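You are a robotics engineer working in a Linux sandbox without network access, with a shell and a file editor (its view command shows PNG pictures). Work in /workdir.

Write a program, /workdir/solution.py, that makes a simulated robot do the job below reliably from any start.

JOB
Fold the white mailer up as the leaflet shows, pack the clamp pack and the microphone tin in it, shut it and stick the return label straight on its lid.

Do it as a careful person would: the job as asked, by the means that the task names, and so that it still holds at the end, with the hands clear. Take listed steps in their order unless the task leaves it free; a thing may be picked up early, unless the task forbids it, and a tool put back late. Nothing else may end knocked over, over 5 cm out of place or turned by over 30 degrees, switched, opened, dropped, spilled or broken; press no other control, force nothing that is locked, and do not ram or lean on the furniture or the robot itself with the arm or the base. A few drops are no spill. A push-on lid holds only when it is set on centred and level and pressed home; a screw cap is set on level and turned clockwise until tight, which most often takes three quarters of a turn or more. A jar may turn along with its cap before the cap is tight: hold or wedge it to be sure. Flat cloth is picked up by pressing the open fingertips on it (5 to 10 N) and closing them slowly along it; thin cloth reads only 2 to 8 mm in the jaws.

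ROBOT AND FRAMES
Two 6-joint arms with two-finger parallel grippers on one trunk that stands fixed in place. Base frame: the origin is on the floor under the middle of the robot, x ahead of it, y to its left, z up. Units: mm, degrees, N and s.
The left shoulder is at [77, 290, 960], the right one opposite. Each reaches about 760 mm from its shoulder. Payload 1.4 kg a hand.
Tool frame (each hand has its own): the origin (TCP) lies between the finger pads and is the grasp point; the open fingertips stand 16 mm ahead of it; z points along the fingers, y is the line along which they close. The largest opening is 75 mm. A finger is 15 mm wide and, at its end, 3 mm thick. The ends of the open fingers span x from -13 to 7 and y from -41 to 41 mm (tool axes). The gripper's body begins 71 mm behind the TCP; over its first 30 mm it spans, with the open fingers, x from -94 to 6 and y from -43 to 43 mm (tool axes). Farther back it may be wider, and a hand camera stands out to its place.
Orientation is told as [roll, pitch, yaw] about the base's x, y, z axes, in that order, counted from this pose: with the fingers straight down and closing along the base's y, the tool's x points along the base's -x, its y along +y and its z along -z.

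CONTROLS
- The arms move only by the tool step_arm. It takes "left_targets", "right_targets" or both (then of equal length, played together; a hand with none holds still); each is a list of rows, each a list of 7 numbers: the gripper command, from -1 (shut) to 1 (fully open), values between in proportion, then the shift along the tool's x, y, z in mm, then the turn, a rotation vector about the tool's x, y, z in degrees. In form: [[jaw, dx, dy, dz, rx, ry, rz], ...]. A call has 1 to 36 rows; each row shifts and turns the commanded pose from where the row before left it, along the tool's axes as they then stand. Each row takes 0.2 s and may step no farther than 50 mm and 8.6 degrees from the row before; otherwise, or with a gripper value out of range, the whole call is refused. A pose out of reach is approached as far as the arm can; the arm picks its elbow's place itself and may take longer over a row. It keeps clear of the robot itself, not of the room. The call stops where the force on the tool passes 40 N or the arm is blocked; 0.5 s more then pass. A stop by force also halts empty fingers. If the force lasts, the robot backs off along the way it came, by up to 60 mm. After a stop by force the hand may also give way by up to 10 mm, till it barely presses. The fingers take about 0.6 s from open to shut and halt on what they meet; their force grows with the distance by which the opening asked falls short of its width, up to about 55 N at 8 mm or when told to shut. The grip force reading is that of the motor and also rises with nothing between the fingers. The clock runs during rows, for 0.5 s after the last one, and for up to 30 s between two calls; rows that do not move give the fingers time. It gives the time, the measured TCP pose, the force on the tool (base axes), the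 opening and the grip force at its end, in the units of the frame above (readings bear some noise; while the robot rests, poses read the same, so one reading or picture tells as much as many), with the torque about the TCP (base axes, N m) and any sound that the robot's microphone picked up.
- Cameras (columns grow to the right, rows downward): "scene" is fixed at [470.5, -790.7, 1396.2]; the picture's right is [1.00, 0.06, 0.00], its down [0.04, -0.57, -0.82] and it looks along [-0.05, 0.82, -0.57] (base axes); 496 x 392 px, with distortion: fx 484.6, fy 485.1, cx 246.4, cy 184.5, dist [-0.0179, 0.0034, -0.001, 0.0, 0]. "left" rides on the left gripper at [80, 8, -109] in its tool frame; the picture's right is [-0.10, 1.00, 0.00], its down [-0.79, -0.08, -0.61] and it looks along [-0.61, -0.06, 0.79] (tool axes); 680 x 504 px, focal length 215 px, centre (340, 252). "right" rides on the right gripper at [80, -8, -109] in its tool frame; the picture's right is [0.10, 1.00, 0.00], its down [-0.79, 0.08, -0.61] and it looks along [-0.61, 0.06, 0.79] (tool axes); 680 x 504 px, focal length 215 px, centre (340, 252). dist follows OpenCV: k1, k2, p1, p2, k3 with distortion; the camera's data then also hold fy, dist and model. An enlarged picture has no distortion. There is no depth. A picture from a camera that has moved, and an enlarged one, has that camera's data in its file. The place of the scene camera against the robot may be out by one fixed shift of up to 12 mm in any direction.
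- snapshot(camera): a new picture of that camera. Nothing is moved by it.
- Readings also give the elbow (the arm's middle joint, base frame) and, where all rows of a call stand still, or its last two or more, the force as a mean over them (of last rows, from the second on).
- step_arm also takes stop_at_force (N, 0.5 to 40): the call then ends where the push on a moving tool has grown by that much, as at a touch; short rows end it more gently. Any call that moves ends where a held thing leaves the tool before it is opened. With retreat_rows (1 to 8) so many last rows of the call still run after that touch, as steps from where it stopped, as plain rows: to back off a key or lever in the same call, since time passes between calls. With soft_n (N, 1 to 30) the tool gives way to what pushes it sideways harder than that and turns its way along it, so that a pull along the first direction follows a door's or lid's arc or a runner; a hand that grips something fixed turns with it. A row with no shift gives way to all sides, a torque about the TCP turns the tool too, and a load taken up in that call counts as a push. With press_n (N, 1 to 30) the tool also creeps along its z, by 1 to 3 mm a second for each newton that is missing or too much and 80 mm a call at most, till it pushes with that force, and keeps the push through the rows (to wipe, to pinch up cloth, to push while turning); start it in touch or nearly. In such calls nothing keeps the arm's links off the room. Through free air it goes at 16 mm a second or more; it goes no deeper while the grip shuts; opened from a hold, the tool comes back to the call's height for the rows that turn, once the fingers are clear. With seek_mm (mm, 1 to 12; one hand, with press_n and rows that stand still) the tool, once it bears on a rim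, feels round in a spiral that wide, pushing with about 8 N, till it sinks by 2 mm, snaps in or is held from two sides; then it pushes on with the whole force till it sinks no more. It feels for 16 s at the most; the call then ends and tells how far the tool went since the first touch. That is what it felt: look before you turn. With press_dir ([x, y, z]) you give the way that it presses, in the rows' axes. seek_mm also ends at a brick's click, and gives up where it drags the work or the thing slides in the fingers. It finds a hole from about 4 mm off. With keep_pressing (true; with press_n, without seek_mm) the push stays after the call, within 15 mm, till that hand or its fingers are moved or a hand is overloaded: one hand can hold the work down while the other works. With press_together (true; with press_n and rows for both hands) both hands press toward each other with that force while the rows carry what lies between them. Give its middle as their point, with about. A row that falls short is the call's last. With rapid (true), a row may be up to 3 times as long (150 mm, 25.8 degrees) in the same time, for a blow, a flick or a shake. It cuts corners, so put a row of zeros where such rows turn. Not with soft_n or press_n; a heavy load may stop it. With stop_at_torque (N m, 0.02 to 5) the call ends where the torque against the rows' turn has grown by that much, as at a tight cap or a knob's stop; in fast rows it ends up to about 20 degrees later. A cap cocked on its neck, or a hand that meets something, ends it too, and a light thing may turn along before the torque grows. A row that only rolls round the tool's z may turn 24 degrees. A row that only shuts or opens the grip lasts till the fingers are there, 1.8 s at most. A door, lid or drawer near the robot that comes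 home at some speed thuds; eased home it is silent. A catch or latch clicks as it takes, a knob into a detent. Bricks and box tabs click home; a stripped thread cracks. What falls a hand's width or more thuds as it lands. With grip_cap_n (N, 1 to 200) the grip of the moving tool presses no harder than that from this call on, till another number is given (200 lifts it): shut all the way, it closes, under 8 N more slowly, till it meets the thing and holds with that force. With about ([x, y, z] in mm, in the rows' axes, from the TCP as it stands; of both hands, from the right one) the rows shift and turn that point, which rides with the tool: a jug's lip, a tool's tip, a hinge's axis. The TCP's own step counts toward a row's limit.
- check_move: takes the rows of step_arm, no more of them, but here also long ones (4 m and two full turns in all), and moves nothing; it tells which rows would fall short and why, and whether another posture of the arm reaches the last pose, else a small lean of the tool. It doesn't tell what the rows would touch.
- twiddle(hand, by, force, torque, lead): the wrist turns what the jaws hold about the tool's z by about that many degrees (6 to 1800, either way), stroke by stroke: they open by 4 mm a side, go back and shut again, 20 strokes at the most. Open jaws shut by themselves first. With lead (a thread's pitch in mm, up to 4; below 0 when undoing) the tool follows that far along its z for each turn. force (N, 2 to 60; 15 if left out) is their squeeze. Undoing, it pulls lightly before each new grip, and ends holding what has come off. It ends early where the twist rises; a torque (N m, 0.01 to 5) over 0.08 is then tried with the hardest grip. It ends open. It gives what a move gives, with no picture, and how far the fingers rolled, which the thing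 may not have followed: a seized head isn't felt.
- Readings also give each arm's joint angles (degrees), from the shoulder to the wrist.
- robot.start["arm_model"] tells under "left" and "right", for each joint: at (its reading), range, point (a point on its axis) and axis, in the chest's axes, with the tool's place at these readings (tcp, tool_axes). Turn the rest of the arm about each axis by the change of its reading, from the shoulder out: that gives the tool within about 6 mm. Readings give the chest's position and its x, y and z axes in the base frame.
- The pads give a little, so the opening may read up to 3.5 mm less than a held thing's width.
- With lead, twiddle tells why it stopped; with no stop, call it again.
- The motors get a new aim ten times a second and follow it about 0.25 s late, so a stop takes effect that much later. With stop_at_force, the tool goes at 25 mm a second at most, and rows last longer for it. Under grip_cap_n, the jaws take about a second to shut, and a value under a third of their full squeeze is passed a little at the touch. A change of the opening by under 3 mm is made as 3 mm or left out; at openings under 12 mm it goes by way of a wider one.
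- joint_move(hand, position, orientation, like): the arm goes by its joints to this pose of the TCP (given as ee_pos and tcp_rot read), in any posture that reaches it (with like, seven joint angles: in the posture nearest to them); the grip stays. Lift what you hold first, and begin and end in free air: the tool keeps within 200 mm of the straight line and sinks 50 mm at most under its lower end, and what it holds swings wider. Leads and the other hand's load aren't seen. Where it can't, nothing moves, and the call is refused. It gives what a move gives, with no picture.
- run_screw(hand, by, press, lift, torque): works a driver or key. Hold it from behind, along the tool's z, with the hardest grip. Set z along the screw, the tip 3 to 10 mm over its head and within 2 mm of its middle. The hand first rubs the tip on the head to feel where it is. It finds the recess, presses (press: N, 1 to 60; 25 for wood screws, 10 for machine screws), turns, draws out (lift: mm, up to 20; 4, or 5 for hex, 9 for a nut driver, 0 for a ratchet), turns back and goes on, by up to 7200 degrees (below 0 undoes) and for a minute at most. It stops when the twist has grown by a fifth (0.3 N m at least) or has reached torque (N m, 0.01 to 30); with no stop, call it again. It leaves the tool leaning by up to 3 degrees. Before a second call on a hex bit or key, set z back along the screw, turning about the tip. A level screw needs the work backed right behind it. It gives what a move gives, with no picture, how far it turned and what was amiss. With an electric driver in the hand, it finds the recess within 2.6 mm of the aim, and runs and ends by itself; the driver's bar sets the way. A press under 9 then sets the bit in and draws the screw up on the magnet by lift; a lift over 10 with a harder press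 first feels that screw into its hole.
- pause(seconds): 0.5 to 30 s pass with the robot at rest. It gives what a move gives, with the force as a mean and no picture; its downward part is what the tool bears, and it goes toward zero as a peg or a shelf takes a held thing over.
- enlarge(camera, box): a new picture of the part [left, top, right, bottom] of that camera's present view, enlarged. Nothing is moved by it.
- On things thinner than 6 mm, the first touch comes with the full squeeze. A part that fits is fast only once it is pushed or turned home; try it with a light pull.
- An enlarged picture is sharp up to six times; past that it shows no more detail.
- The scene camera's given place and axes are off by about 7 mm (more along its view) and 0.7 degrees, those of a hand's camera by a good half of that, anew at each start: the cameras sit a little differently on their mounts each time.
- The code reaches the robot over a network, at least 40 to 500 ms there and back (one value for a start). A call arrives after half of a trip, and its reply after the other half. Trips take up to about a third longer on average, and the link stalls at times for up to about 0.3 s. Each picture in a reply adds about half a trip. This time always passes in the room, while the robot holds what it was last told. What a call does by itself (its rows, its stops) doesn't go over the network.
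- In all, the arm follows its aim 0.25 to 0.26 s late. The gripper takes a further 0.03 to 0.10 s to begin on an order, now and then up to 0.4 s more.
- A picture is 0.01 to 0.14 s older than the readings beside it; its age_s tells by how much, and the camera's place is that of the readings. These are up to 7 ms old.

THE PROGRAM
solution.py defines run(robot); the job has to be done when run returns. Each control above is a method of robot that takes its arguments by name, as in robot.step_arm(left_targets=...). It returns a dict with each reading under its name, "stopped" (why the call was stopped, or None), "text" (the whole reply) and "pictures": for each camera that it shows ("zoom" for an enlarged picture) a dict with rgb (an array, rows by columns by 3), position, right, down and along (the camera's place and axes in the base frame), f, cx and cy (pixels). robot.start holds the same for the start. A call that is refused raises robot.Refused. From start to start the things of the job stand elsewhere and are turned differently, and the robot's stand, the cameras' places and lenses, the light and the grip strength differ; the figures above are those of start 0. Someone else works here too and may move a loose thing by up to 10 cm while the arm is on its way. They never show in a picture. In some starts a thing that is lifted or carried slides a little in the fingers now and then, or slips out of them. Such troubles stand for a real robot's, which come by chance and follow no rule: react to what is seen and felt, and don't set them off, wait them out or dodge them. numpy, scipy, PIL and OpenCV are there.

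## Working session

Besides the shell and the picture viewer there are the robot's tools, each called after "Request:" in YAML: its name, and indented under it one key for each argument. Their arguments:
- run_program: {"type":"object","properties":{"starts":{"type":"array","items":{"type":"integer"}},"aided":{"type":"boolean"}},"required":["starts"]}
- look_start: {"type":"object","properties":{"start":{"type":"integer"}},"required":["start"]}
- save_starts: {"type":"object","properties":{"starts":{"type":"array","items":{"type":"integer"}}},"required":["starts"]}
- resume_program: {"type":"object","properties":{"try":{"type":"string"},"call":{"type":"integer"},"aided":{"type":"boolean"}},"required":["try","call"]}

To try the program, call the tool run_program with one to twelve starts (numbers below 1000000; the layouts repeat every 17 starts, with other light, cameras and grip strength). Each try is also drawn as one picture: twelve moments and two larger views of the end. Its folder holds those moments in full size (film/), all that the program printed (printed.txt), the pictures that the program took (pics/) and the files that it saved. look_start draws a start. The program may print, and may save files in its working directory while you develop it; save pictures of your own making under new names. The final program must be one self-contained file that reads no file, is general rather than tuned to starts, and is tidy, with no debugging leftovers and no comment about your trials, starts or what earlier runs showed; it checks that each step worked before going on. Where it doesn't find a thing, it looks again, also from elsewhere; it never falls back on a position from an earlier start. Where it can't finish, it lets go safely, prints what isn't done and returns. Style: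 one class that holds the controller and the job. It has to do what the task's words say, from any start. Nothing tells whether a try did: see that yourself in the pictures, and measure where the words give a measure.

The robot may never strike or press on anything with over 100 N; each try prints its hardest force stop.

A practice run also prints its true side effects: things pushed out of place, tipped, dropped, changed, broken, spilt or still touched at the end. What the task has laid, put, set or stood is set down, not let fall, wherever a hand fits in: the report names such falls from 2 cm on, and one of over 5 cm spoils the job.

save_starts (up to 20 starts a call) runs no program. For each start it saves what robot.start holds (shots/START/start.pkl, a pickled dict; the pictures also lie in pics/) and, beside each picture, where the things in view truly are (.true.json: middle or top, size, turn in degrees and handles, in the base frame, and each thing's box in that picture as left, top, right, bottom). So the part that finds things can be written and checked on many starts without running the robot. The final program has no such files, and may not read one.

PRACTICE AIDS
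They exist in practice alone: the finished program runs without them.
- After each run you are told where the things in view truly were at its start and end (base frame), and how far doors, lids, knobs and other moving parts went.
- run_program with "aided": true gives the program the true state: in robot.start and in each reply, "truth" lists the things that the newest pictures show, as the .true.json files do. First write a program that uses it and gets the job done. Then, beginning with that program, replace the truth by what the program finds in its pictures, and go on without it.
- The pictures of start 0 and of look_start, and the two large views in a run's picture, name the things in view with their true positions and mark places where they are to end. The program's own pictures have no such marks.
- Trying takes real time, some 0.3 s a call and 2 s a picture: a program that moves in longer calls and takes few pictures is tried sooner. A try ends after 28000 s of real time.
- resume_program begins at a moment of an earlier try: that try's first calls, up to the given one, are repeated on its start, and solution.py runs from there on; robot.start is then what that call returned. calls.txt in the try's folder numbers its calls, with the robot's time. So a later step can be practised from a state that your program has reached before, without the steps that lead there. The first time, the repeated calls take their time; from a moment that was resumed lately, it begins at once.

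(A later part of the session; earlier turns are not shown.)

```bash
cd /workdir; cat dev/fold.py
```

```text
    # ---------------------------------------------------------------- poses in the mailer's frame

    def pose(self, place, R, force=(0, 0, 0), lever=(0, 0, 0)):
        """A pose of the tips from a place and a force in the mailer's axes; the force acts `lever` away from them."""
        force = self.box_R @ np.array(force, float)
        return self.at(*place), R, np.r_[force, np.cross(self.box_R @ np.array(lever, float) / 1000, force)]

    def turned(self, R, w):
        return self.box_R @ turn(*w) @ self.box_R.T @ R

    def slanted(self, hand, outward, back, roll=0.0):
        """The hand leans to its own side and toward the front; its camera faces the front, or with roll 90 that side."""
        return self.box_R @ turn(-SIDE[hand] * outward) @ turn(y=-back) @ turn(z=-SIDE[hand] * roll) @ DOWN

    def roomy(self, near, far):
        """A lean toward the robot, which has to be the less the nearer to it the mailer lies."""
        return np.interp(self.box_p[0], [340, 375], [near, far])

    def aside(self, hand, *rolls):
        """Put the hand out of the way, turned to each of these rolls in turn; with no roll its camera overlooks the mailer."""
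        self.go(hand, *[self.pose((-10, SIDE[hand] * 210, 135), self.slanted(hand, 20, 5, roll)) for roll in rolls], step=40, rest=1)
        self.anchor(hand)

    def outside(self, panel, spot, angles, behind=4.0):
        """Where a fingertip stands that touches the outside of a panel at a spot of the flat blank, and the way it pushes."""
        M, t = self.frame(panel, angles)
        return M @ np.r_[spot, CARD / 2 - behind] + t, M[:, 2]

    def stiffness(self, hand, way):
        """The force per millimetre with which the arm resists a push along this direction."""
        points, axes = self.chain(hand, self.joints(hand))[2:]
        levers = np.cross(axes, (self.tip(hand)[0] - points) / 1000) @ way
        return 1e-3 / (levers ** 2 / STIFFNESS).sum()

    def sweep(self, hand, path, stops, force, most=10.0):
        """Push a panel through these angles, the harder the more the fingertip lags; path(angle) is place, way, orientation."""
        for a, b in zip(stops, stops[1:] + stops[-1:] * 2):
            steps = [path(angle) for angle in np.linspace(a, b, int(abs(b - a) / 12) + 2)[1:]]
            self.go(hand, *[(*self.pose(place, R, force * way), *jaw) for place, way, R, *jaw in steps], step=15, rest=1)
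            way = self.box_R @ steps[-1][1]
            lag = (self.goal[hand][0] - self.tip(hand)[0]) @ way
            if b == stops[-1]: self.say('sweep %.0f %.1fN lag %.0f' % (b, force, lag), hand)  # dev
            if any(np.linalg.norm(self.goal[h][0] - self.tip(h)[0]) > 24 + 8 * (h == hand) for h in HANDS):
                raise RuntimeError('the mailer gave way instead of its crease')
            if b == stops[-1] and lag < 3:
                break
            force = np.clip(force + 0.9 * lag * self.stiffness(hand, way), 0, most)
        return force

    def hold(self, hand, u, v, R, force=18.0, jaw=0.0):
        """Press the mailer to the table with shut fingertips."""
        down = self.touch(hand, *self.pose((u, v, CARD), R, -force * UP))
        self.go(hand, self.pose((u, v, 100), R), down[0], jaw=jaw, rest=1)
        self.settle(hand, *down[0], within=3, tries=1)
        self.confirm(hand)
        self.go(hand, *down[1:])

    def lift(self, hand, height=100.0):
        p, R = self.tip(hand)[0], self.goal[hand][1]
        self.go(hand, (p, R), (np.r_[p[:2], TABLE + height], R))

    # ---------------------------------------------------------------- the flat blank

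    def steer(self, target, press):
        """Slide the flat blank to a place and square to the robot, caged between two fingertips in opposite corners."""
        yaw = turn_of(self.box_R)[2]
        route = self.route(target, np.clip(yaw, -60, 60))
        above, paths, ends = {}, {}, {}
        for h in HANDS:
            flip = SIDE[h] * np.array([1 if (yaw > 0) == (abs(yaw) > 12) else -1, 1, 0])
            places = [self.at(*(flip * c)) for c in ((72, 150, 0), (70, 140, 0), (68, 132, 0), (62, 131, 0))]
            places += [p + R @ (flip * [56, 130, 0]) for p, R in route]
            for lean, roll in product((5, 12, -8, 20, -20, 28, 36, 44), (0, -80 * SIDE[h], 80 * SIDE[h])):
                poses = [(p + [0, 0, 1], self.stance(h, p, lean, 0, roll), press * np.r_[0.55 * unit(p - last + [0, 0, -1e-3])[:2], -1])
                         for p, last in zip(places, places[:1] + places)]
                above[h] = [(poses[0][0] + [0, 0, z], poses[0][1]) for z in (90, 16)]
                if self.reaches(h, above[h] + poses + [(poses[-1][0] + [0, 0, 70], poses[-1][1])]):
                    break
            paths[h], ends[h] = self.touch(h, *poses[0]) + poses[1:], poses[-1]
        self.move(**above, jaw=dict.fromkeys(HANDS, 0), rest=1)
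        for h in HANDS:
            self.settle(h, *above[h][-1], within=2.5)
        self.confirm(*HANDS)
        self.move(**paths, rest=1)
        for _ in range(2):
            self.say('steered', *HANDS)
            lag = {h: (ends[h][0] - self.tip(h)[0]) * [1, 1, 0] for h in HANDS}
            if 4 < max(map(np.linalg.norm, lag.values())) < 45:
                self.move(**{h: [(self.goal[h][0] + lag[h], *ends[h][1:])] for h in HANDS}, step=8, rest=1)
        self.move(**{h: [(self.tip(h)[0] + [0, 0, z], self.goal[h][1]) for z in (0, 12, 70)] for h in HANDS}, rest=1)

    def prise(self, hand, edge, out, camera, tilt=42.0, land=(7.0, 0.0)):
        """Raise a panel that lies on the table: one finger bears on the card past the crease, the other lifts the edge."""
        edge, out, camera = np.r_[edge, 0.0], np.r_[out, 0.0], np.r_[camera, 0.0]
        axis = np.cross(out, UP)

        def on_toe(R, place, angle, force):
            lever = turn(*(angle * axis)) @ (out * OPEN / 2)
            return self.pose(place - lever, self.turned(R, angle * axis), force, lever)

        def on_heel(R, angle, width, press, share=0.9):
            lever = turn(*(angle * axis)) @ (-out * width / 2)
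            return self.pose(edge - width * out + CARD * UP - lever, self.turned(R, angle * axis), -press * UP, share * lever)

        start = edge + land[0] * out + land[1] * camera
        for lean in (0.03, 0.15, 0.25, 0.35):
            R = self.facing(-lean * camera - UP, camera)
            down = self.touch(hand, *on_toe(R, start, -8, -4 * UP))
            down += [on_toe(R, edge - 2 * out, a, -f * UP - out) for a, f in ((-8, 4), (-3, 6))]
            if self.reaches(hand, down + [on_heel(R, -2.3, OPEN, 20, 0.2), on_heel(R, tilt + 1, OPEN, 20), on_heel(R, tilt + 3, OPEN, 0)]):
                break
        self.go(hand, on_toe(R, start + 60 * UP, -8, 0 * UP), down[0], jaw=OPEN, rest=1, grip_cap_n=200)
        self.settle(hand, *down[0], within=1.5, tries=2)
        self.confirm(hand)
        press = min(30, 98 * self.stiffness(hand, UP))
        self.go(hand, *down[1:], on_heel(R, -2.3, OPEN, press, 0.2), step=5)
        self.go(hand, jaw=0, rest=2, grip_cap_n=0.43 * press)
        width = self.width(hand)
        self.say('pinch %.2f %.0fN %.0fN' % (lean, press, self.state[hand + '_grasp_force']), hand)
        self.go(hand, *[on_heel(R, a, width, press) for a in np.r_[4, np.linspace(11, tilt, 5)]], swing=8.3)
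        self.say('tilt %.0fN' % self.state[hand + '_grasp_force'], hand)
        self.go(hand, (*on_heel(R, tilt, OPEN, 8), OPEN), jaw=self.width(hand) + 3, grip_cap_n=200, rest=1)
        p, tilted = on_heel(R, tilt, OPEN, 0)[:2]
        self.go(hand, (p, tilted), (p + 60 * UP, R))

    # ---------------------------------------------------------------- walls and ears

    def raise_front(self):
        self.aside('right', 45)
        self.hold('left', 22, 42, self.slanted('left', 39, 0, 90), 26)
        R = self.slanted('right', 27, self.roomy(0, 8), 85)

        def wall(angle):
            edge, way = self.outside('front', (-109, -45), {'front': angle}, 2)
            face = self.outside('front', (-51.4 - 43, -45), {'front': angle})[0]
            return (edge - [0, 0, 16], unit(way + [0.4, 0, 0]), R) if angle < 75 else (face, way, R)

        self.go('right', self.pose((-105, -50, 70), R), self.pose((-120, -46, 30), R), self.pose((-120, -46, 14), R), jaw=0, rest=1)
        self.go('right', self.pose((-114, -46, 5), R), self.pose(wall(22)[0], R, (1.5, 0, 0)), step=5)
        force = self.sweep('right', wall, [22, 50, 90, 115, 138], 4)
        for force in np.arange(force + 3, 28, 3.5):
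            u, _, z = self.local(self.tip('right')[0])
            place, way, _ = wall(max(135, np.degrees(np.arctan2(z - 1.5, -51.4 - u)) + 9))
            self.go('right', self.pose(place, R, force * way), rest=2)
            self.say('flat %d' % force, 'right')
            if np.linalg.norm(self.state['right_ft_force']) > 29:
                break
        self.go('right', self.pose(place, R, force * way), rest=12)
        self.say('flat', 'right')
        self.go('right', *[self.pose(wall(a)[0], R) for a in np.linspace(145, 76, 6)], step=20)
        self.lift('right')
        self.lift('left')
        self.angle.update({'front': 95, 'left front ear': -42, 'right front ear': -42})

    def tilted(self, hand, place, R, press, back, tilt):
        """The pose of a hand that holds the mailer and has rolled it about the lower edge on that hand's side."""
        place = place + back * unit(UP - self.box_R.T @ R[:, 2])
        edge, roll = np.array([0, SIDE[hand] * 90.0, 0]), (-SIDE[hand] * tilt, 0, 0)
        return self.pose(edge + turn(*roll) @ (place - edge), self.turned(R, roll), -press * UP)

    def by_front(self, hand, angle, press=0.0, back=0.0, tilt=0.0, lean=24.0):
        """The pose of a hand that holds the front wall at this angle."""
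        R = self.turned(self.slanted(hand, lean, 0, 90), (0, angle - 90, 0))
        place = self.outside('front', (-72 - lean / 3, SIDE[hand] * (57 - 0.38 * lean)), {'front': angle}, 0)[0]
        return self.tilted(hand, place, R, press, back, tilt)

    def by_rim(self, hand, angle, press=0.0, back=0.0):
        """The pose of a hand that holds the front wall and keeps out of the way of the lid."""
        return self.by_front(hand, angle, press, back, lean=42)

    def by_ear(self, hand, angle, press=0.0, back=0.0, tilt=0.0, ear=88.0, lean=-38.0):
        """The pose of a hand that holds the back wall at this angle by its ear."""
        R = self.turned(self.slanted(hand, 90 - ear, lean), (0, -angle, 0))
        panel = hand + ' back ear'
        place = self.outside(panel, (81, SIDE[hand] * 104), {'back': angle, panel: ear}, 0)[0]
        return self.tilted(hand, place, R, press, back, tilt)

    def by_side(self, hand, angle=90.0, press=0.0, back=0.0, tilt=0.0):
        """The pose of a hand that holds the double wall on its side."""
        R = self.slanted(hand, 0, 53)
        return self.tilted(hand, np.array([2, SIDE[hand] * 80, 33]), R, press, back, tilt)

    def grip(self, hand, by, angle, jaw=40.0):
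        """Take hold of a panel; by(hand, angle) is the pose for it."""
        way = [by(hand, angle, back=back) for back in (80, 45)]
        self.go(hand, *(way if self.track(hand, way, 40, 8) else way[1:]), jaw=jaw, rest=1)
        self.settle(hand, *by(hand, angle, back=45)[:2], within=3, tries=1)
        if not self.grips:
            self.confirm(hand)
        self.go(hand, by(hand, angle), step=15, rest=1)
        self.clamp(hand, by)

    def clamp(self, hand, by):
        self.go(hand, jaw=0, rest=2)
        self.grips[hand] = by
        self.say('gripped', hand)
        if self.width(hand) < 1:
            raise RuntimeError('the fingers missed the card')

    def carry(self, hand, angle, target):
        """Slide the mailer, which this hand holds, to a place and square to the robot."""
        place = self.local(self.tip(hand)[0])
        self.box_p, self.box_R = target, np.eye(3)
        p, R = self.at(*place), self.grips[hand](hand, angle)[1]
        self.go(hand, (p, R), step=10, rest=1)
        self.settle(hand, p, R, within=4)
        self.box_p = self.box_p + (self.tip(hand)[0] - p) * [1, 1, 0]
        self.say('carried', hand)

    def release(self, hand, angle=90.0):
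        by = self.grips.pop(hand, None)
        if by:
            self.go(hand, by(hand, angle), jaw=30, rest=2)
            self.go(hand, by(hand, angle, back=45), by(hand, angle, back=80))

    def fold_ear(self, hand, end, top=180):
        side, panel = SIDE[hand], '%s %s ear' % (hand, end)
        start = self.angle[panel]
        stances = {'front': ([12, 25, 36, 36, 32], [self.roomy(9, 18), self.roomy(9, 14), 8, -5, -18], [95, 85, 35, 0, 0]),
                   'back': ([33, 33, 34, 34, 25], [3, 3, 3, 6, 10], [0, 0, 0, 0, 0])}[end]

        def ear(angle, behind=5.0):
            R = self.slanted(hand, *[np.interp(angle, [-40, 0, 60, 110, 160], a) for a in stances])
            return *self.outside(panel, (80 if end == 'back' else -73, side * 116), {**self.angle, panel: angle}, behind), R

        p, _, R = ear(start, 16)
        away = -self.box_R.T @ R[:, 2]
        self.go(hand, self.pose(p + 40 * away + 65 * UP, R), self.pose(p + 40 * away + 15 * UP, R), self.pose(p, R), jaw=0)
        self.sweep(hand, ear, [start] + [a for a in (10, 60, 120, 160) if a > start + 25] + [top], 1.5, 4)
        p, way, R = ear(top)
        away = -self.box_R.T @ R[:, 2]
        self.go(hand, self.pose(p, R), self.pose(p - 12 * way, R), self.pose(p - 15 * way + 75 * away, R))
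        self.angle[panel] = 92

    def crease_ear(self, hand, holder):
        """Bend a back ear up, which the holder offers by tilting the mailer."""
        def astride(lean, v, z, jaw):
            return *self.pose((80, SIDE[hand] * v, z), self.slanted(hand, lean, 10)), jaw

        by_ear = partial(self.by_ear, lean=10)
        self.go(holder, self.by_front(holder, 90, 1, tilt=18), rest=1)
        self.go(hand, astride(45, 160, 130, OPEN), astride(50, 138, 84, OPEN), rest=1)
        self.go(hand, astride(50, 118, 60, OPEN), astride(50, 96, 54, OPEN), step=12)
        self.go(hand, astride(45, 98, 56, 0), step=1, rest=3)
        self.say('pinched', hand)
        self.move(**{holder: [self.by_front(holder, 90, 3)], hand: [by_ear(hand, 0, ear=70)]}, step=10, swing=4, rest=1)
        self.go(hand, by_ear(hand, 0, 1, ear=102), rest=1)
        self.say('bent', hand)
        self.go(hand, by_ear(hand, 0, ear=75), by_ear(hand, 0, ear=55))
        self.go(hand, by_ear(hand, 0, ear=55), jaw=30, rest=1)
        self.go(hand, by_ear(hand, 0, back=70, ear=55))
        self.angle[hand + ' back ear'] = 52

    def lift_back(self, hand):
        """Raise the back wall by an ear; from flat the wrist needs two grips for it."""
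        start = self.angle['back']
        if start < 18:
            by_ear = partial(self.by_ear, lean=np.interp(self.box_p[0], [350, 385], [-8, 0]))
            self.grip(hand, by_ear, start, 36)
            self.go(hand, *[by_ear(hand, a, 3, ear=90) for a in np.linspace(start, 60, 8)], rest=1)
            self.say('lifted', hand)
            start = 27
            self.go(hand, *[by_ear(hand, a, ear=90) for a in np.linspace(52, start, 4)])
            self.go(hand, jaw=30, rest=2)
            self.go(hand, self.by_ear(hand, start), rest=1)
            self.clamp(hand, self.by_ear)
        else:
            self.grip(hand, self.by_ear, start, 36)
        self.go(hand, *[self.by_ear(hand, a, 3) for a in np.linspace(start, 85, 8)], rest=1)
        self.angle['back'] = 85
        self.say('swung', hand)

    def roll_side(self, hand, tilt):
        """Raise a side wall from below, while the other hand tilts the mailer, and roll its inner wall over the ears."""
        side, holder = SIDE[hand], OTHER[hand]
        by = self.grips[holder]

        def fingers(v, z, lean, jaw, force=(0, 0), finger=1, u=-9):
            """One fingertip (1: the inner, -1: the outer) stands at v and z."""
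            place = np.array([u, side * v, z]) + finger * (turn(-side * lean) @ [0, side, 0]) * jaw / 2
            R = self.turned(self.slanted(hand, lean, np.interp(v, [105, 170], [30, 15])), (0, 0, 1.5 * side * min(lean, 0)))
            return *self.pose(place, R, (0, side * force[0], force[1])), jaw

        def flap(outer, top, lean, jaw, force):
            p, way = self.outside(hand + ' inner', (0, side * 186), {hand + ' outer': outer, hand + ' top': top}, 3)
            return fingers(side * p[1], p[2], lean, jaw, force * way[1:] * [side, 1], u=-16)

        def astride(top, inner, reach, low, force):
            """The outer fingertip leans on the outer wall, `low` above the table; the other bears on the inner wall."""
            angles = {hand + ' outer': 90, hand + ' top': top, hand + ' inner': inner}
            p = self.outside(hand + ' inner', (0, side * (147.1 + reach)), angles, 1.5)[0]
            across, up = 85 - side * p[1], p[2] - low
            return fingers(85, low, np.degrees(np.arctan2(up, across)), np.hypot(across, up), force, -1)

        end = 295 * np.array([np.cos(np.radians(tilt - 2)), np.sin(np.radians(tilt - 2))]) - [90, 0]
        self.go(holder, by(holder, 94, 4), by(holder, 94, 4, tilt=tilt), rest=1)
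        self.say('tilted', holder)
        under = [fingers(end[0] + v, end[1] + z, 50, 0, u=-16) for v, z in ((34, 40), (22, -26), (-18, -34))]
        self.go(hand, *under, step=20)
        self.say('under', hand)
        self.move(**{holder: [by(holder, 85, 7)], hand: [fingers(*((175, 28) if tilt < 15 else (140, 56)), 50, 0, (-0.5, 0.5), u=-16)]},
                  step=8, swing=4, rest=1)
        self.say('down', hand)
        self.go(hand, fingers(132, 62, 50, 0, (-1, 1), u=-16), fingers(104, 90, 52, 0, (-1, 1), u=-16), flap(88, 20, 55, 10, 1.5), step=15)
        self.go(holder, by(holder, 92, 7))
        self.angle.update({'back': 90, hand + ' outer': 88, hand + ' top': 20, hand + ' inner': 15})
        self.say('a', hand)
        self.see([self.view(hand)], hand + ' outer')
        if self.angle[hand + ' outer'] < 65:
            raise RuntimeError('the side wall has not come up')
        self.go(hand, flap(90, 35, 58, 60, 2.5), astride(35, 18, 38, 34, (-4, -2)), step=10, rest=1)
        self.say('b', hand)
        self.go(hand, astride(60, 25, 28, 37, (-3, -4)), astride(85, 20, 18, 40, (-2, -6)), swing=3, rest=2)
        self.say('d', hand)
        self.go(hand, astride(90, 40, 30, 33, (-2, -3)), fingers(88, 25, -8, 33, (-1, -1), -1), swing=4, rest=1)
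        self.say('f', hand)
        self.go(hand, fingers(88, 24, -8, 24, (-1, 0), -1), fingers(88, 24, -7, 14, (-1, 0), -1), fingers(86, 24, -2, 10, (0, 0), -1),
                swing=1, rest=2)
        self.say('i', hand)
        self.go(hand, fingers(85, 24, 3, 10, (0, -8), -1), swing=3, rest=2)
        self.say('j', hand)
        self.angle.update({hand + ' outer': 90, hand + ' top': 84, hand + ' inner': 96})

    def squeeze(self, hand):
        """Squeeze a double wall till its tab stands over the slot."""
        self.go(hand, self.pose((-9, SIDE[hand] * 80, 24), self.slanted(hand, 1, 30)), jaw=0, rest=4, grip_cap_n=22)
        self.say('squeezed', hand)
        self.go(hand, jaw=30, rest=2, grip_cap_n=200)
        self.say('open', hand)

    def press_home(self, hand):
        """Press on the top of a double wall, so that its tab goes home in the slot."""
        side, R = SIDE[hand], self.slanted(hand, 52, 25)
        self.go(hand, self.pose((-9, side * 68, 95), R), jaw=0, rest=1)
        self.go(hand, *self.touch(hand, *self.pose((-9, side * 66, 60), R, (0, 0, -12))), jaw=0, rest=3)
        self.say('pressed', hand)
        self.lift(hand, 110)

    # ---------------------------------------------------------------- the lid

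    def by_wing(self, hand, angle, press=0.0, back=0.0):
        """The pose of a hand that holds a wing of the upright lid at this angle."""
        R = self.turned(self.slanted(hand, 52, 0, 90), (0, 0, SIDE[hand] * angle))
        place = self.outside(hand + ' wing', (163, SIDE[hand] * 92), {'back': 90, hand + ' wing': angle}, 0)[0]
        return self.tilted(hand, place, R, press, back, 0)

    def by_flap(self, hand, angle, press=0.0, back=0.0):
        """The pose of a hand that holds the tuck flap of the upright lid at this angle; the lid leans back as it bends."""
        lid = -0.14 * angle
        R = self.turned(self.slanted(hand, 30, 0, 90), (0, -angle - lid, 0))
        place = self.outside('flap', (225, SIDE[hand] * 46), {'back': 90, 'lid': lid, 'flap': angle}, 0)[0]
        return self.tilted(hand, place, R, press, back, 0)

    def crease(self, hand, by, angle):
        """Take a flat panel between the fingers, bend it to this angle and let it spring back."""
        self.grip(hand, by, 0, 50)
        self.go(hand, *[by(hand, a) for a in np.linspace(0, angle, 10)], rest=1)
        self.say('bent', hand)
        self.go(hand, *[by(hand, a) for a in np.linspace(angle - 10, angle / 2, 4)])
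        self.release(hand, angle / 2)

    def fold_wing(self, hand):
        """Push a creased wing round with the front finger, the other being behind the lid, and pinch it flat."""
        side = SIDE[hand]

        def finger(u, v, jaw, force=0.0):
            return *self.pose((u + jaw / 2, side * v, 110), self.slanted(hand, np.interp(v, [50, 100], [64, 52]), 0, 90), (0, -side * force, 0)), jaw

        p, R = finger(26, 120, 44)[:2]
        self.go(hand, (p + self.box_R @ [-5, side * 25, 35], R), finger(26, 120, 44), jaw=44, rest=1)
        self.settle(hand, p, R, within=2.5, tries=2)
        self.go(hand, finger(24, 85, 44, 0.5), finger(23, 65, 42, 2.5), finger(26, 45, 34, 2.5), step=12, rest=1)
        self.say('pushed', hand)
        self.go(hand, finger(38, 36, 20, 1), finger(48, 34, 0), step=4, rest=3)
        self.say('flat', hand)
        self.go(hand, finger(30, 42, 30), finger(28, 70, 34), finger(28, 120, 34), step=15)
        self.go(hand, (p + self.box_R @ [0, side * 40, 45], R))
        self.angle[hand + ' wing'] = 91

    def on_flap(self, hand, lid, flap, reach=42.0, press=0.0):
        """The pose with the front fingertip on the tuck flap, `reach` from its crease; the other is behind or on the lid."""
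        place = self.outside('flap', (208.5 + reach, 0), {'back': 90, 'lid': lid, 'flap': flap}, 1.5)[0]
        return self.pose(place + [TUCK_JAW / 2, 0, 0], self.slanted(hand, 34, 0, 90), -press * UP)

    def press_flap(self, hand, other):
        """Set one fingertip on the tuck flap and press straight down, which half shuts the lid."""
        lid, flap = self.angle['lid'], self.angle['flap']
        p, R, _ = self.on_flap(hand, lid, flap)
        self.go(hand, (p + self.box_R @ [0, SIDE[hand] * 130, 30], R), (p + 28 * UP, R), (p + 20 * UP, R), jaw=TUCK_JAW, rest=1)
        self.settle(hand, p + 20 * UP, R, within=2, tries=2)
        self.confirm(other)
        p = self.on_flap(hand, lid, flap)[0]
        self.guide(hand, [(p + 9 * UP, R), (p, R)])
        self.say('landed', hand)
        way = [(6, 13, 1.5), (13, 25, 2.8), (28, 22, 2.0)] * int(lid < 12) + [(max(lid + 6, 42), 20, 1.6)]
        self.go(hand, *[self.on_flap(hand, a, flap + more, 42, press) for a, more, press in way], step=10, rest=1)
        self.angle.update({'lid': way[-1][0], 'flap': flap + 20})
        self.say('down', hand)

    def lead_in(self, hand, other):
        """Go on down: one finger holds the lid while the other bends the flap just enough to pass inside the front wall."""
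        place = self.box_p
        for way in ([(46, 74, 43, 2.0), (48, 84, 43, 2.8)], [(50, 95, 42, 3.5), (52, 106, 42, 4.5)], [(54, 112, 42, 5), (55, 116, 41, 5.5)],
                    [(59, 116, 37, 6), (62, 115, 34, 6)], *[[(67, 112, 28, 6)]] * 3):
            self.see([self.view(other)], 'lid', 'flap', play=30)
            self.say('lid', hand)
            if self.angle['lid'] > 63 and self.angle['flap'] > 98:
                return
            if np.linalg.norm(self.box_p - place) > 40:
                break
            self.guide(hand, [self.on_flap(hand, *step) for step in way])
            self.angle.update({'lid': way[-1][0], 'flap': way[-1][1]})
        raise RuntimeError('the flap does not go into the mailer')

    def press_lid(self, hand):
        """Let the flap go and press the lid home with the finger that is on it."""
        def on_lid(angle, reach, press):
            place = self.outside('lid', (108.6 + reach, 0), {'back': 90, 'lid': angle}, 1.5)[0]
            return *self.pose(place - [OPEN / 2, 0, 0], self.slanted(hand, 34, 0, 90), -press * UP), OPEN

        self.go(hand, on_lid(70, 36, 6), on_lid(76, 48, 6), step=4, rest=1)
        self.say('let', hand)
        for press in (7, 12, 17):
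            self.go(hand, on_lid(90, 56, press), step=5, rest=2)
            self.say('press', hand)
        self.lift(hand, 130)
        self.angle.update({'lid': 90, 'flap': 88})
```

```bash
cd /workdir; cat dev/job.py
```

```text
    # ---------------------------------------------------------------- packing

    def pick(self, hand, name, attempt):
        """Take a thing with the hand leaning as it has to in the mailer; returns its width and the pose it is taken in."""
        p, yaw, _ = self.find(hand, name, THING_TOP)
        away, round_ = self.stance(hand, p), len(THINGS[name][0]) > 4
        if round_:
            grips = [(turn_of(away @ DOWN)[2] + a, 48) for a in (0, 45, -45, 80, -80)]
        else:
            grips = sorted([(yaw + a, 56 if a % 180 else 40) for a in (0, 90, 180, 270)],
                           key=lambda g: np.linalg.norm(turn_of(away.T @ turn(z=g[0]) @ DOWN)) + 3 * g[1])
        grips = [(turn(z=bearing) @ turn(y=-lean) @ DOWN, width) for lean in (PACKING_LEAN, 20, 38) for bearing, width in grips]
        grips = (grip for grip in grips if self.reaches(hand, [(p + z * UP, grip[0]) for z in (100, -16, 40)]))
        grips = list(islice(grips, 1 + attempt // 2))
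        if not grips:
            raise RuntimeError('the %s is out of reach' % name)
        R, width = grips[-1]
        self.go(hand, (p + 90 * UP, R), (p + 30 * UP, R), jaw=min(width + 26, OPEN), rest=1)
        self.settle(hand, p + 30 * UP, R, within=2)
        near, turned = self.refind(hand, name, p, yaw)
        R = R if round_ else turn(z=turned) @ R
        self.go(hand, *[(self.goal[hand][0] + near - p - z * UP, R) for z in (15, 36)], step=6, rest=1)
        self.settle(hand, near - 12 * UP, R, within=2, tries=2)
        self.go(hand, jaw=0, rest=2, grip_cap_n=12)
        self.say('picked', hand)
        if abs(self.width(hand) - width) > 6:
            raise RuntimeError('the fingers missed the %s' % name)
        return self.width(hand), (near - 12 * UP, R)

    def set_down(self, hand, p, R):
        self.go(hand, (p + 23 * UP, R), *self.touch(hand, p, R, -4 * UP), step=12, rest=1)
        self.say('set', hand)
        self.go(hand, jaw=self.width(hand) + 10, rest=2, grip_cap_n=200)
        p, back = self.tip(hand)[0], -R[:, 2] * [1, 1, 0]
        self.go(hand, (p, R), (p + 10 * back + 40 * UP, R), (p + 30 * back + 110 * UP, R), step=15, rest=1)

    def put_in(self, hand, name, v, attempt):
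        """Carry a thing low to the mailer and set it down in it; if the hand is stopped, the thing is put back."""
        width, (home, taken) = self.pick(hand, name, attempt)
        R = self.slanted(hand, 0, np.degrees(np.arccos(-taken[2, 2])))
        try:
            self.lift(hand, 45)
            for path in ([(-6, SIDE[hand] * 175, 50)], [(-6, SIDE[hand] * 140, 88), (-6, v, 88)]):
                self.go(hand, *[self.pose(place, R) for place in path], step=20, rest=1)
                self.say('carried', hand)
                if self.width(hand) < width - 8:
                    raise RuntimeError('the %s has slipped out of the fingers' % name)
            self.settle(hand, *self.goal[hand][:2], within=2)
            self.set_down(hand, self.goal[hand][0] * [1, 1, 0] + (TABLE + 7) * UP, R)
        except RuntimeError:
            if self.jaw[hand] < 5 and self.width(hand) > 10:
                self.lift(hand, 95)
                self.go(hand, (home + 85 * UP, taken), step=20)
                self.set_down(hand, home, taken)
            raise

    def pack(self, name, v):
        for attempt in range(6):
            self.attempt(self.put_in, 'left', name, v, attempt)
            if self.is_packed(name, self.inspect()):
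                return
        raise RuntimeError('the %s is not in the mailer' % name)

    # ---------------------------------------------------------------- the label

    def take_label(self, hand):
        """Pinch the end of the label that stands out from its feeder and peel it off; returns the hand's stance to it."""
        middle, yaw = self.find_label(hand)
        M = turn(z=yaw)
        for lean, skew in product((45, 38, 30, 22), (0, 12, 24, 32)):
            stance = turn(x=-skew) @ turn(z=90) @ DOWN
            p, R, along = middle + M @ [-29, 0, 0], M @ turn(y=-lean) @ stance, M @ turn(y=-lean) @ -UP
            above, stance = [(p - 30 * along + 40 * UP, R), (p - 30 * along, R)], turn(y=-45) @ stance
            if self.reaches(hand, above + [(p, R), (p + M @ [-5, 0, 80], R), self.pose((-10, SIDE[hand] * 150, 170), self.box_R @ stance),
                                           self.pose((-45, 0, 70), self.box_R @ stance)]):
                break
        self.go(hand, *above, jaw=44, rest=1)
        self.settle(hand, *above[1], within=2)
        middle, turned = self.refind(hand, 'return label', middle, yaw)
        M, R, shift = turn(z=turned) @ M, turn(z=turned) @ R, middle + turn(z=turned) @ M @ [-29, 0, 0] - p
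        self.go(hand, (self.goal[hand][0] + shift + 30 * along, R), step=10, rest=1)
        self.settle(hand, p + shift, R, within=2, tries=2)
        self.go(hand, jaw=0, rest=2)
        self.say('pinch', hand)
        self.go(hand, (p + shift + M @ [-3, 0, 30], R), (p + shift + M @ [-5, 0, 80], R), step=8)
        return stance

    def show_label(self, hand, stance):
        """Show the label to the other hand's camera; returns how far it reaches past the tips, its offset and its skew."""
        R = self.box_R @ stance
        self.go(hand, self.pose((-10, SIDE[hand] * 150, 170), R))
        sheet = self.box_R @ turn(y=-45) @ np.array([[0, 0, 1], [0, 1, 0], [-1, 0, 0]])
        for roll in (-70, -55, -40, 0):
            pose = self.pose((-12, SIDE[hand] * 15, LID_TOP + 100), turn(*(roll * -sheet[:, 0])) @ R)
            if self.reaches(hand, [pose]):
                break
        self.go(hand, pose, rest=1)
        p, shown = self.tip(hand)
        axes = shown @ R.T @ sheet
        picture = self.look_at(OTHER[hand], p + 30 * axes[:, 0], 85)
        score, middle, skew = self.match(picture, 'return label', p + 30 * axes[:, 0], 25, 1, range(-25, 26), axes)
        along, across, _ = (middle - p) @ axes
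        self.log('   held %.2f' % score, roll, along, across, skew)
        if score < 0.27:
            raise RuntimeError('the label is not in the fingers')
        along, across, _ = turn(z=-skew) @ [along, across, 0]
        return along + 42.5, across, turn(*(-skew * sheet[:, 2])) @ R

    def stick_label(self, hand):
        """Lay the label on the lid from its far end, hold it there with the other hand and let go."""
        other = OTHER[hand]
        length, v, R = self.show_label(hand, self.take_label(hand))
        self.go(hand, self.pose((-12, 0, LID_TOP + 90), R), rest=1)
        self.see([self.view(other)])
        slopes = np.radians([65, 48, 35, 20, 6])
        arc = [self.pose((45 - length * np.cos(a), -v, LID_TOP + length * np.sin(a)), R) for a in slopes]
        self.go(hand, arc[0], step=8, rest=1)
        self.settle(hand, *arc[0][:2], within=1.5)
        self.say('over', hand)
        self.go(hand, *[(p + self.goal[hand][0] - arc[0][0], R) for p, *_ in arc[1:]], step=5, rest=1)
        self.say('laid', hand)
        finger = self.slanted(other, 52, -12, 45)
        self.go(other, self.pose((18, SIDE[other] * 60, 140), finger), self.pose((18, 0, LID_TOP + 20), finger), jaw=0, rest=1)
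        self.settle(other, *self.goal[other][:2], within=3, tries=1)
        self.go(other, *self.touch(other, *self.pose((18, 0, LID_TOP + 2), finger, -6 * UP)), rest=2)
        self.go(hand, jaw=12, rest=2)
        self.go(hand, self.pose((-55, 0, LID_TOP + 16), R), self.pose((-75, 0, LID_TOP + 36), R), step=6)
        self.go(hand, self.pose((-60, SIDE[hand] * 110, 130), R))
        self.aside(hand, 0)
        self.lift(other, 120)

    def label_on_lid(self):
        """The turn of the label on the lid, told by the strokes of its print; None if the lid is bare."""
        pictures = self.inspect('lid')[1::2]
        grid = np.stack(np.meshgrid(np.arange(-40, 43, 0.4), np.arange(-52, 52, 0.4), LID_TOP + 0.5, indexing='ij'), -1)[:, :, 0]
        ink = strokes = 0
        for picture in pictures:
            level = np.nan_to_num(self.sample(self.tones(picture)[0][..., 1], self.project(picture, grid @ self.box_R.T + self.box_p)))
            along, across = np.gradient(level / np.median(level))
            ink += np.mean(np.hypot(along, across) > 0.04) / len(pictures)
            strokes += np.sum((along + 1j * across) ** 4)
        self.log('   on lid %.3f' % ink, np.angle(strokes, deg=True) / 4)
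        return np.angle(strokes, deg=True) / 4 if ink > 0.02 else None

    def smooth_label(self, hand):
        """Press the label down all over."""
        R = self.slanted(hand, 12, 10, 0)
        self.go(hand, self.pose((0, 0, 120), R), self.pose((0, 0, LID_TOP + 16), R), jaw=24, rest=1)
        self.settle(hand, *self.goal[hand][:2], within=2, tries=2)
        for u in (0, 17, 34, -17, -34):
            self.go(hand, *self.touch(hand, *self.pose((u, 0, LID_TOP + 2), R, -7 * UP)), rest=2)
            self.go(hand, self.pose((u, 0, LID_TOP + 14), R))
        self.lift(hand, 120)

    def label(self):
        for _ in range(4):
            self.attempt(self.stick_label, 'right')
            if self.label_on_lid() is not None:
                self.attempt(self.smooth_label, 'left')
                skew = self.label_on_lid()
                if skew is None or abs(skew) > 6 or self.angle['lid'] < 84:
                    break
                return
        raise RuntimeError('the label is not straight on the shut lid')

    # ---------------------------------------------------------------- the job

    def inspect(self, *doubtful):
        """Put the free hands aside and look at the mailer, twice with each if panels are in doubt; returns the pictures."""
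        pictures = []
        for h in HANDS:
            if h not in self.grips:
                rolled = abs(self.box_R[:, 1] @ self.goal[h][1][:, 0]) > 0.4
                if doubtful:
                    self.aside(h, *([80] if rolled else [0, 80]))
                    pictures.append(self.view(h))
                self.aside(h, *([80, 0] if rolled and not doubtful else [0]))
                pictures.append(self.view(h))
        self.see(pictures, *doubtful)
        return pictures

    def let_go(self, *hands):
        """Open the fingers and draw the hands back the way that they came, a hand that holds the mailer last."""
        for h in sorted(hands, key=lambda h: h in self.grips):
            self.grips.pop(h, None)
            p, R = self.tip(h)
            back = unit(UP - R[:, 2])
            for step in (dict(jaw=min(OPEN, self.width(h) + 25), rest=2, grip_cap_n=200), dict(step=15)):
                with suppress(RuntimeError):
                    self.go(h, (p + ('step' in step) * max(30, (TABLE + 130 - p[2]) / back[2]) * back, R), **step)

    def attempt(self, step, *arguments, hands=HANDS):
        """Run a step; if it meets with trouble, these hands let go."""
        try:
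            step(*arguments)
            return True
        except RuntimeError as trouble:
            print('trouble:', trouble)
            self.say('trouble in %s: %s' % (getattr(step, '__name__', ''), trouble), *HANDS)
            self.let_go(*hands)
            return False

    def achieve(self, panel, least, step, *arguments, tries=4, also=()):
        """Repeat a step till the pictures show the panel at this angle at least."""
        for _ in range(tries):
            self.attempt(step, *arguments)
            self.inspect(panel, *also)
            self.say('> ' + panel)
            if self.angle[panel] >= least:
                return
        raise RuntimeError('the %s is not folded' % panel)

    def steady(self, hand, by, place):
        """Have this hand, and no other, hold the mailer by its front wall, at this place."""
        if OTHER[hand] in self.grips or self.grips.get(hand, by) not in (self.by_front, self.by_rim):
            for h in list(self.grips):
                self.release(h)
            self.inspect()
        if hand not in self.grips:
            self.aside(hand, 80)
            self.grip(hand, by, self.angle['front'])
        elif self.grips[hand] != by:
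            self.go(hand, self.grips[hand](hand, 90), jaw=26, rest=2)
            self.go(hand, by(hand, 90), rest=1)
            self.clamp(hand, by)
        self.bring(hand, 90, place)

    def bring(self, hand, angle, place):
        if np.linalg.norm(place - self.box_p) > 12 or abs(turn_of(self.box_R)[2]) > 4:
            self.carry(hand, angle, place)
            self.inspect()

    def take_bearings(self):
        for _ in range(3):
            self.locate_blank()
            if self.attempt(self.calibrate):
                return
        raise RuntimeError('the hands cannot be gauged against the blank')

    def square_blank(self):
        """Steer the flat blank to the working place, unless it lies there."""
        for press in (6, 7, 9, 11, 7, 11):
            target = self.place_for(378, -8)
            self.log('target', target, 'from', self.box_p, turn_of(self.box_R)[2])
            if np.linalg.norm(target - self.box_p) < 18 and abs(turn_of(self.box_R)[2]) < 6:
                return
            self.attempt(self.steer, target, press)
            self.locate_blank()
        if np.linalg.norm(target - self.box_p) > 28 or abs(turn_of(self.box_R)[2]) > 10:
            raise RuntimeError('the blank cannot be brought to the working place')

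    def prise_front(self):
        if np.linalg.norm(self.place_for(378, -8) - self.box_p) > 28 or abs(turn_of(self.box_R)[2]) > 10:
            self.square_blank()
        self.prise('right', (-109, -45), (-1, 0), (0, -1), 44)
        self.angle['front'] = 20

    def front_ear(self, hand):
        holder = OTHER[hand]
        self.steady(holder, self.by_front, self.place_for(378, -8))
        self.go(holder, self.by_front(holder, 82, 6))
        self.angle['front'] = 82
        self.fold_ear(hand, 'front')
        self.go(holder, self.by_front(holder, 90, 3))
        self.angle['front'] = 90

    def back_ear(self, hand):
        spots = [(u, -220) for u in (80, 130, 180)] * (hand == 'right')
        self.steady(OTHER[hand], self.by_front, self.place_for(378, -8, hand=spots))
        if self.angle[hand + ' back ear'] < 25:
            self.crease_ear(hand, OTHER[hand])
        else:
            self.fold_ear(hand, 'back')

    def raise_back(self):
        if 'right' in self.grips:
            self.let_go('right')
            self.inspect('back')
        self.steady('left', self.by_rim, self.place_for(352, -8))
        self.go('left', self.by_rim('left', 90, 5))
        self.inspect('back')
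        self.lift_back('right')
        self.release('left')

    def hold_for_side(self, hand):
        """Hold the mailer where this hand can roll its wall: for the left one by a back ear, then by the latched left wall."""
        if hand == 'left':
            if self.grips.get('right') != self.by_ear:
                self.achieve('back', 72, self.raise_back)
            self.bring('right', 85, self.place_for(390, -8, back=100, left=220))
            return
        place = self.place_for(384, 35, back=100, left=100)
        if self.grips.get('left') != self.by_side:
            if self.box_p[0] < 365:
                if 'right' not in self.grips:
                    self.steady('right', self.by_front, place)
                self.bring('right', 89, place)
            self.grip('left', self.by_side, 90, 30)
        if 'right' in self.grips:
            self.release('right')
            self.inspect()
        self.bring('left', 90, place)

    def close_side(self, hand, tilt):
        """Roll a side wall over its ears and work it till its tab clicks into the slot."""
        holder, clicks = OTHER[hand], self.clicks
        outer, top, inner = panels = [hand + ' ' + panel for panel in ('outer', 'top', 'inner')]
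        for _ in range(6):
            if sum(self.angle[panel] for panel in panels) < 225:
                ready = self.attempt(self.hold_for_side, hand) and self.attempt(self.roll_side, hand, tilt, hands=[hand])
            else:
                ready = holder in self.grips or self.attempt(self.steady, holder, self.by_front, self.place_for(384, 0, 100, 100))
                ready = ready and self.attempt(self.over_side, hand, hands=[hand])
            if ready:
                self.attempt(self.latch, hand, clicks, hands=[hand])
            if self.clicks > clicks:
                self.angle.update({'front': 89, 'back': 89, hand + ' front ear': 89, hand + ' back ear': 89, outer: 90, top: 82, inner: 98})
                self.inspect(outer)
            else:
                self.inspect(*['back'] * (hand == 'left'), *panels)
            self.say('> ' + outer)
            if self.clicks > clicks and self.angle[outer] > 82:
                return
        raise RuntimeError('the %s wall is not latched' % hand)

    def over_side(self, hand):
        self.go(hand, self.pose((-12, SIDE[hand] * 80, 100), self.slanted(hand, 0, 30)), jaw=44)

    def latch(self, hand, clicks):
        self.squeeze(hand)
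        self.go(hand, self.pose((0, SIDE[hand] * 80, 100), self.slanted(hand, 0, 30)))
        if self.clicks == clicks:
            self.press_home(hand)

    def wing(self, hand):
        holder = OTHER[hand]
        self.steady(holder, self.by_rim, self.place_for(388, 42, back=100, left=100, right=100))
        self.go(holder, self.by_rim(holder, 90, 6))
        self.aside(hand, 80)
        if self.angle[hand + ' wing'] < 25:
            self.crease(hand, self.by_wing, 102)
            self.angle[hand + ' wing'] = 50
        else:
            self.fold_wing(hand)

    def over_flap(self):
        """Hold the mailer with the left hand and bring the right one above the upright lid; returns its pose."""
        self.steady('left', self.by_rim, self.place_for(388, 42, back=100, left=100, right=100))
        self.go('left', self.by_rim('left', 90, 6))
        self.aside('right', 80)
        high = self.pose((40, -130, 225), self.slanted('right', 40, 0, 90))
        self.go('right', high)
        return high

    def crease_flap(self):
        high = self.over_flap()
        self.crease('right', self.by_flap, 92)
        self.angle['flap'] = 45
        self.go('right', high)

    def shut(self):
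        if self.grips:
            self.release('left')
            self.inspect('lid', 'flap')
        self.aside('right', 0, 80)
        self.press_flap('right', 'left')
        self.lead_in('right', 'left')
        self.press_lid('right')

    def fold_up(self):
        self.take_bearings()
        self.square_blank()
        self.take_bearings()
        self.achieve('front', 10, self.prise_front, tries=6)
        self.achieve('front', 84, self.raise_front, also=('left front ear', 'right front ear'))
        for hand in HANDS[::-1]:
            self.achieve(hand + ' front ear', 84, self.front_ear, hand)
        for hand in HANDS:
            self.achieve(hand + ' back ear', 84, self.back_ear, hand, tries=6)
        self.close_side('left', 13)
        self.close_side('right', 24)
        self.attempt(self.release, 'left')
        self.inspect()

    def close_lid(self):
        for hand in HANDS:
            self.achieve(hand + ' wing', 82, self.wing, hand, tries=6)
        self.achieve('flap', 25, self.crease_flap)
        self.achieve('lid', 85, self.shut, tries=3, also=('flap',))

    def work(self):
        steps = [('fold the mailer up', self.fold_up), ('pack the clamp pack', partial(self.pack, 'clamp pack', -29)),
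                 ('pack the microphone tin', partial(self.pack, 'microphone tin', 28)), ('shut the mailer', self.close_lid),
                 ('stick the label on', self.label)]
        try:
            while steps:
                steps[0][1]()
                steps.pop(0)
        except RuntimeError as trouble:
            print('Stopped: %s. Not done: %s.' % (trouble, ', '.join(name for name, _ in steps)))
            self.say('STOPPED %s' % trouble)
            self.let_go(*HANDS)
        for h in HANDS:
            self.attempt(partial(self.go, h, self.park(h), step=40), hands=())
```

```bash
cd /workdir; ls bench; cat bench/w3.py; cat bench/w2.py | head -80; cat bench/ev.py
```

```text
ev.py
sim.py
t1.py
t2.py
w1.py
w2.py
w3.py
exec(open('w2.py').read())
class T(T):
    def wedge(s,hand,lid,flap,reach=38,spare=0,pitch=0):
        angles={'back':90,'lid':lid,'flap':flap}
        p=s.outside('flap',(208.5+reach,0),angles,1.5)[0]; on_lid,normal=s.outside('lid',(160,0),angles,1.5)
        across=turn(y=-pitch)@[1,0,0]; jaw=min(OPEN,(on_lid-p)@normal/(across@normal)+spare)
        R=s.turned(s.slanted(hand,OPT.get('side',34),0,90),(0,-pitch,0))
        return *s.pose(p+across*jaw/2+2*turn(y=-pitch)@UP,R),jaw
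    def job(s):
        if OPT.get('stop'): s.block('left')
        h='right'; s.aside(h,80); s.see([],'lid','flap'); a,f=s.angle['lid'],s.angle['flap']; rb=OPT.get('rb',38); F=OPT.get('F',116); p0=OPT.get('p0',0); k=OPT.get('k',1)
        p,R,_,jaw=s.wedge(h,a,f,rb,14)
        s.go(h,(p+[0,-120,25],R),(p+25*UP,R),jaw=jaw); s.settle(h,p+15*UP,R,within=2); s.say('over',h)
        for A,B,sp,pp in [(a,f,14,0),(a+2,f+14,16,0),(a+5,92,16,0),(a+6,104,16,p0/2),(a+7,F,14,p0),(a+8,F,0,p0)]:
            s.guide(h,[s.wedge(h,A,B,rb,sp,pp)]); s.say('%d %d'%(A,B),h)
        a=a+8
        for A in (12,20,28,36,43,49,54,58,62,66,70,72):
            s.see([],'lid','flap')
            if s.angle['lid']>66 and s.angle['flap']>96: return
            s.guide(h,[s.wedge(h,A,F,rb,0,p0+k*(A-a))]); s.say('%d'%A,h)
        s.see([],'lid','flap')
class T(Sim):
    def wedge(s,hand,lid,flap,reach=38,pitch=None,spare=0):
        pitch=OPT.get('pitch',0)*np.clip(lid/50,0,1)
        angles={'back':90,'lid':lid,'flap':flap}
        p=s.outside('flap',(208.5+reach,0),angles,1.5)[0]; on_lid,normal=s.outside('lid',(160,0),angles,1.5)
        across=turn(y=-pitch)@[1,0,0]; jaw=min(OPEN,(on_lid-p)@normal/(across@normal)+spare)
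        return *s.pose(p+across*jaw/2+2*UP,s.turned(s.slanted(hand,OPT.get('side',34),0,90),(0,-pitch,0))),jaw
    def guide(s,hand,poses):
        for p,*rest in poses:
            lag=np.clip(s.goal[hand][0]-s.tip(hand)[0],-35,35)
            s.go(hand,(p+lag,*rest),step=7,rest=1)
    def block(s,h):
        R=s.slanted(h,45,0); side=SIDE[h]; jaw=OPT.get('sj',56); low=np.array([0,side*jaw/2*.707,-jaw/2*.707])
        s.go(h,s.pose((85,side*150,120),R),s.pose((75,side*12,45),R),jaw=jaw,rest=1)
        p=s.at(*(np.array([64,side*25,2])-low)); s.settle(h,p+8*UP,R,within=1.5,tries=2); shift=s.goal[h][0]-p-8*UP
        s.go(h,*s.touch(h,*s.pose(s.local(p+shift),R,-8*UP,low))[2:],rest=1); s.say('block',h)
    def job(s):
        s.block('left')
        h='right'; s.aside(h,80); s.see([],'lid','flap'); a,f=s.angle['lid'],s.angle['flap']; rb=OPT.get('rb',38); F=OPT.get('F',116)
        p,R,_,jaw=s.wedge(h,a,f,rb,spare=14)
        s.go(h,(p+[0,-120,25],R),(p+25*UP,R),jaw=jaw); s.settle(h,p+15*UP,R,within=2); s.say('over',h)
        for A,F,sp in [(a,f,14),(a+2,f+14,16),(a+5,92,16),(a+6,104,16),(a+7,112,14),(a+8,112,0),(9,112,0),(16,112,0),(24,112,0),(31,112,0),(38,F,0),(44,F,0),(49,F,0),(52,F,0),(55,F,0),(58,F,0),(61,F,0),(64,F-2,0),(67,F-4,0),(70,F-6,0)]:
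            s.guide(h,[s.wedge(h,A,F,rb-max(0,A-8)*OPT.get('dr',.12),spare=sp)]); s.say('%d %d'%(A,F),h,'left')
            s.see([],'lid','flap')
            if s.angle['lid']>66 and s.angle['flap']>96: return
# ev.py strategy.py n [verbose seeds] [k=v ...]
from sim import *
from multiprocessing import Pool
args=[a for a in sys.argv[1:] if '=' not in a]; OPT={k:eval(v) for k,v in (a.split('=',1) for a in sys.argv[1:] if '=' in a)}
G=load(); G['OPT']=OPT; G['Sim']=make(G); exec(open(args[0]).read(),G)
def one(seed):
    r=np.random.default_rng(seed+999); lo,hi=OPT.get('rest',(60,70))
    s=G['T'](seed,lid=r.uniform(*OPT.get('lid',(-10,0))),flap=r.uniform(lo,hi),**OPT.get('over',{})); s.P['f0']=s.rest['flap']
    try: s.job(); err=''
    except RuntimeError as e: err=str(e)
    p,yaw,lid,flap=s.true(); ok=lid>64 and flap>150-lid*.8 and lid+flap>160 and not err
    return seed,ok,s.peak['flap'],lid,flap,(p-s.place0)[0],yaw,s.tilt,s.ncall,err,s.P,s.lines
if __name__=='__main__':
    show=eval(args[2]) if len(args)>2 else []
    with Pool(2) as P: R=P.map(one,range(int(args[1])) if int(args[1]) else show)
    for r in R:
        if r[0] in show: print('--',r[0],{k:round(v,2) for k,v in r[10].items()}); print('\n'.join(r[11]))
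    bad=[r for r in R if not r[1] or r[2]>128]
    for r in bad[:OPT.get('nb',6)]: print('bad %d ok%d peak %.0f lid %.0f flap %.0f dx %.0f yaw %.0f tilt %.0f n%d %s'%r[:10][:10],'mu %.2f M %.2f'%(r[10]['mu'],r[10]['M']))
    A=np.array([r[1:9] for r in R],float); g=A[A[:,0]>0]
    print('in %d/%d, good %d;'%(len(g),len(R),len(R)-len(bad)),*( ['peak',np.percentile(g[:,1],[0,50,90,100]).round(),'dx',np.percentile(g[:,4],[0,50,100]).round(),'tilt',g[:,6].max().round(),'calls',g[:,7].mean().round()] if len(g) else []))
```

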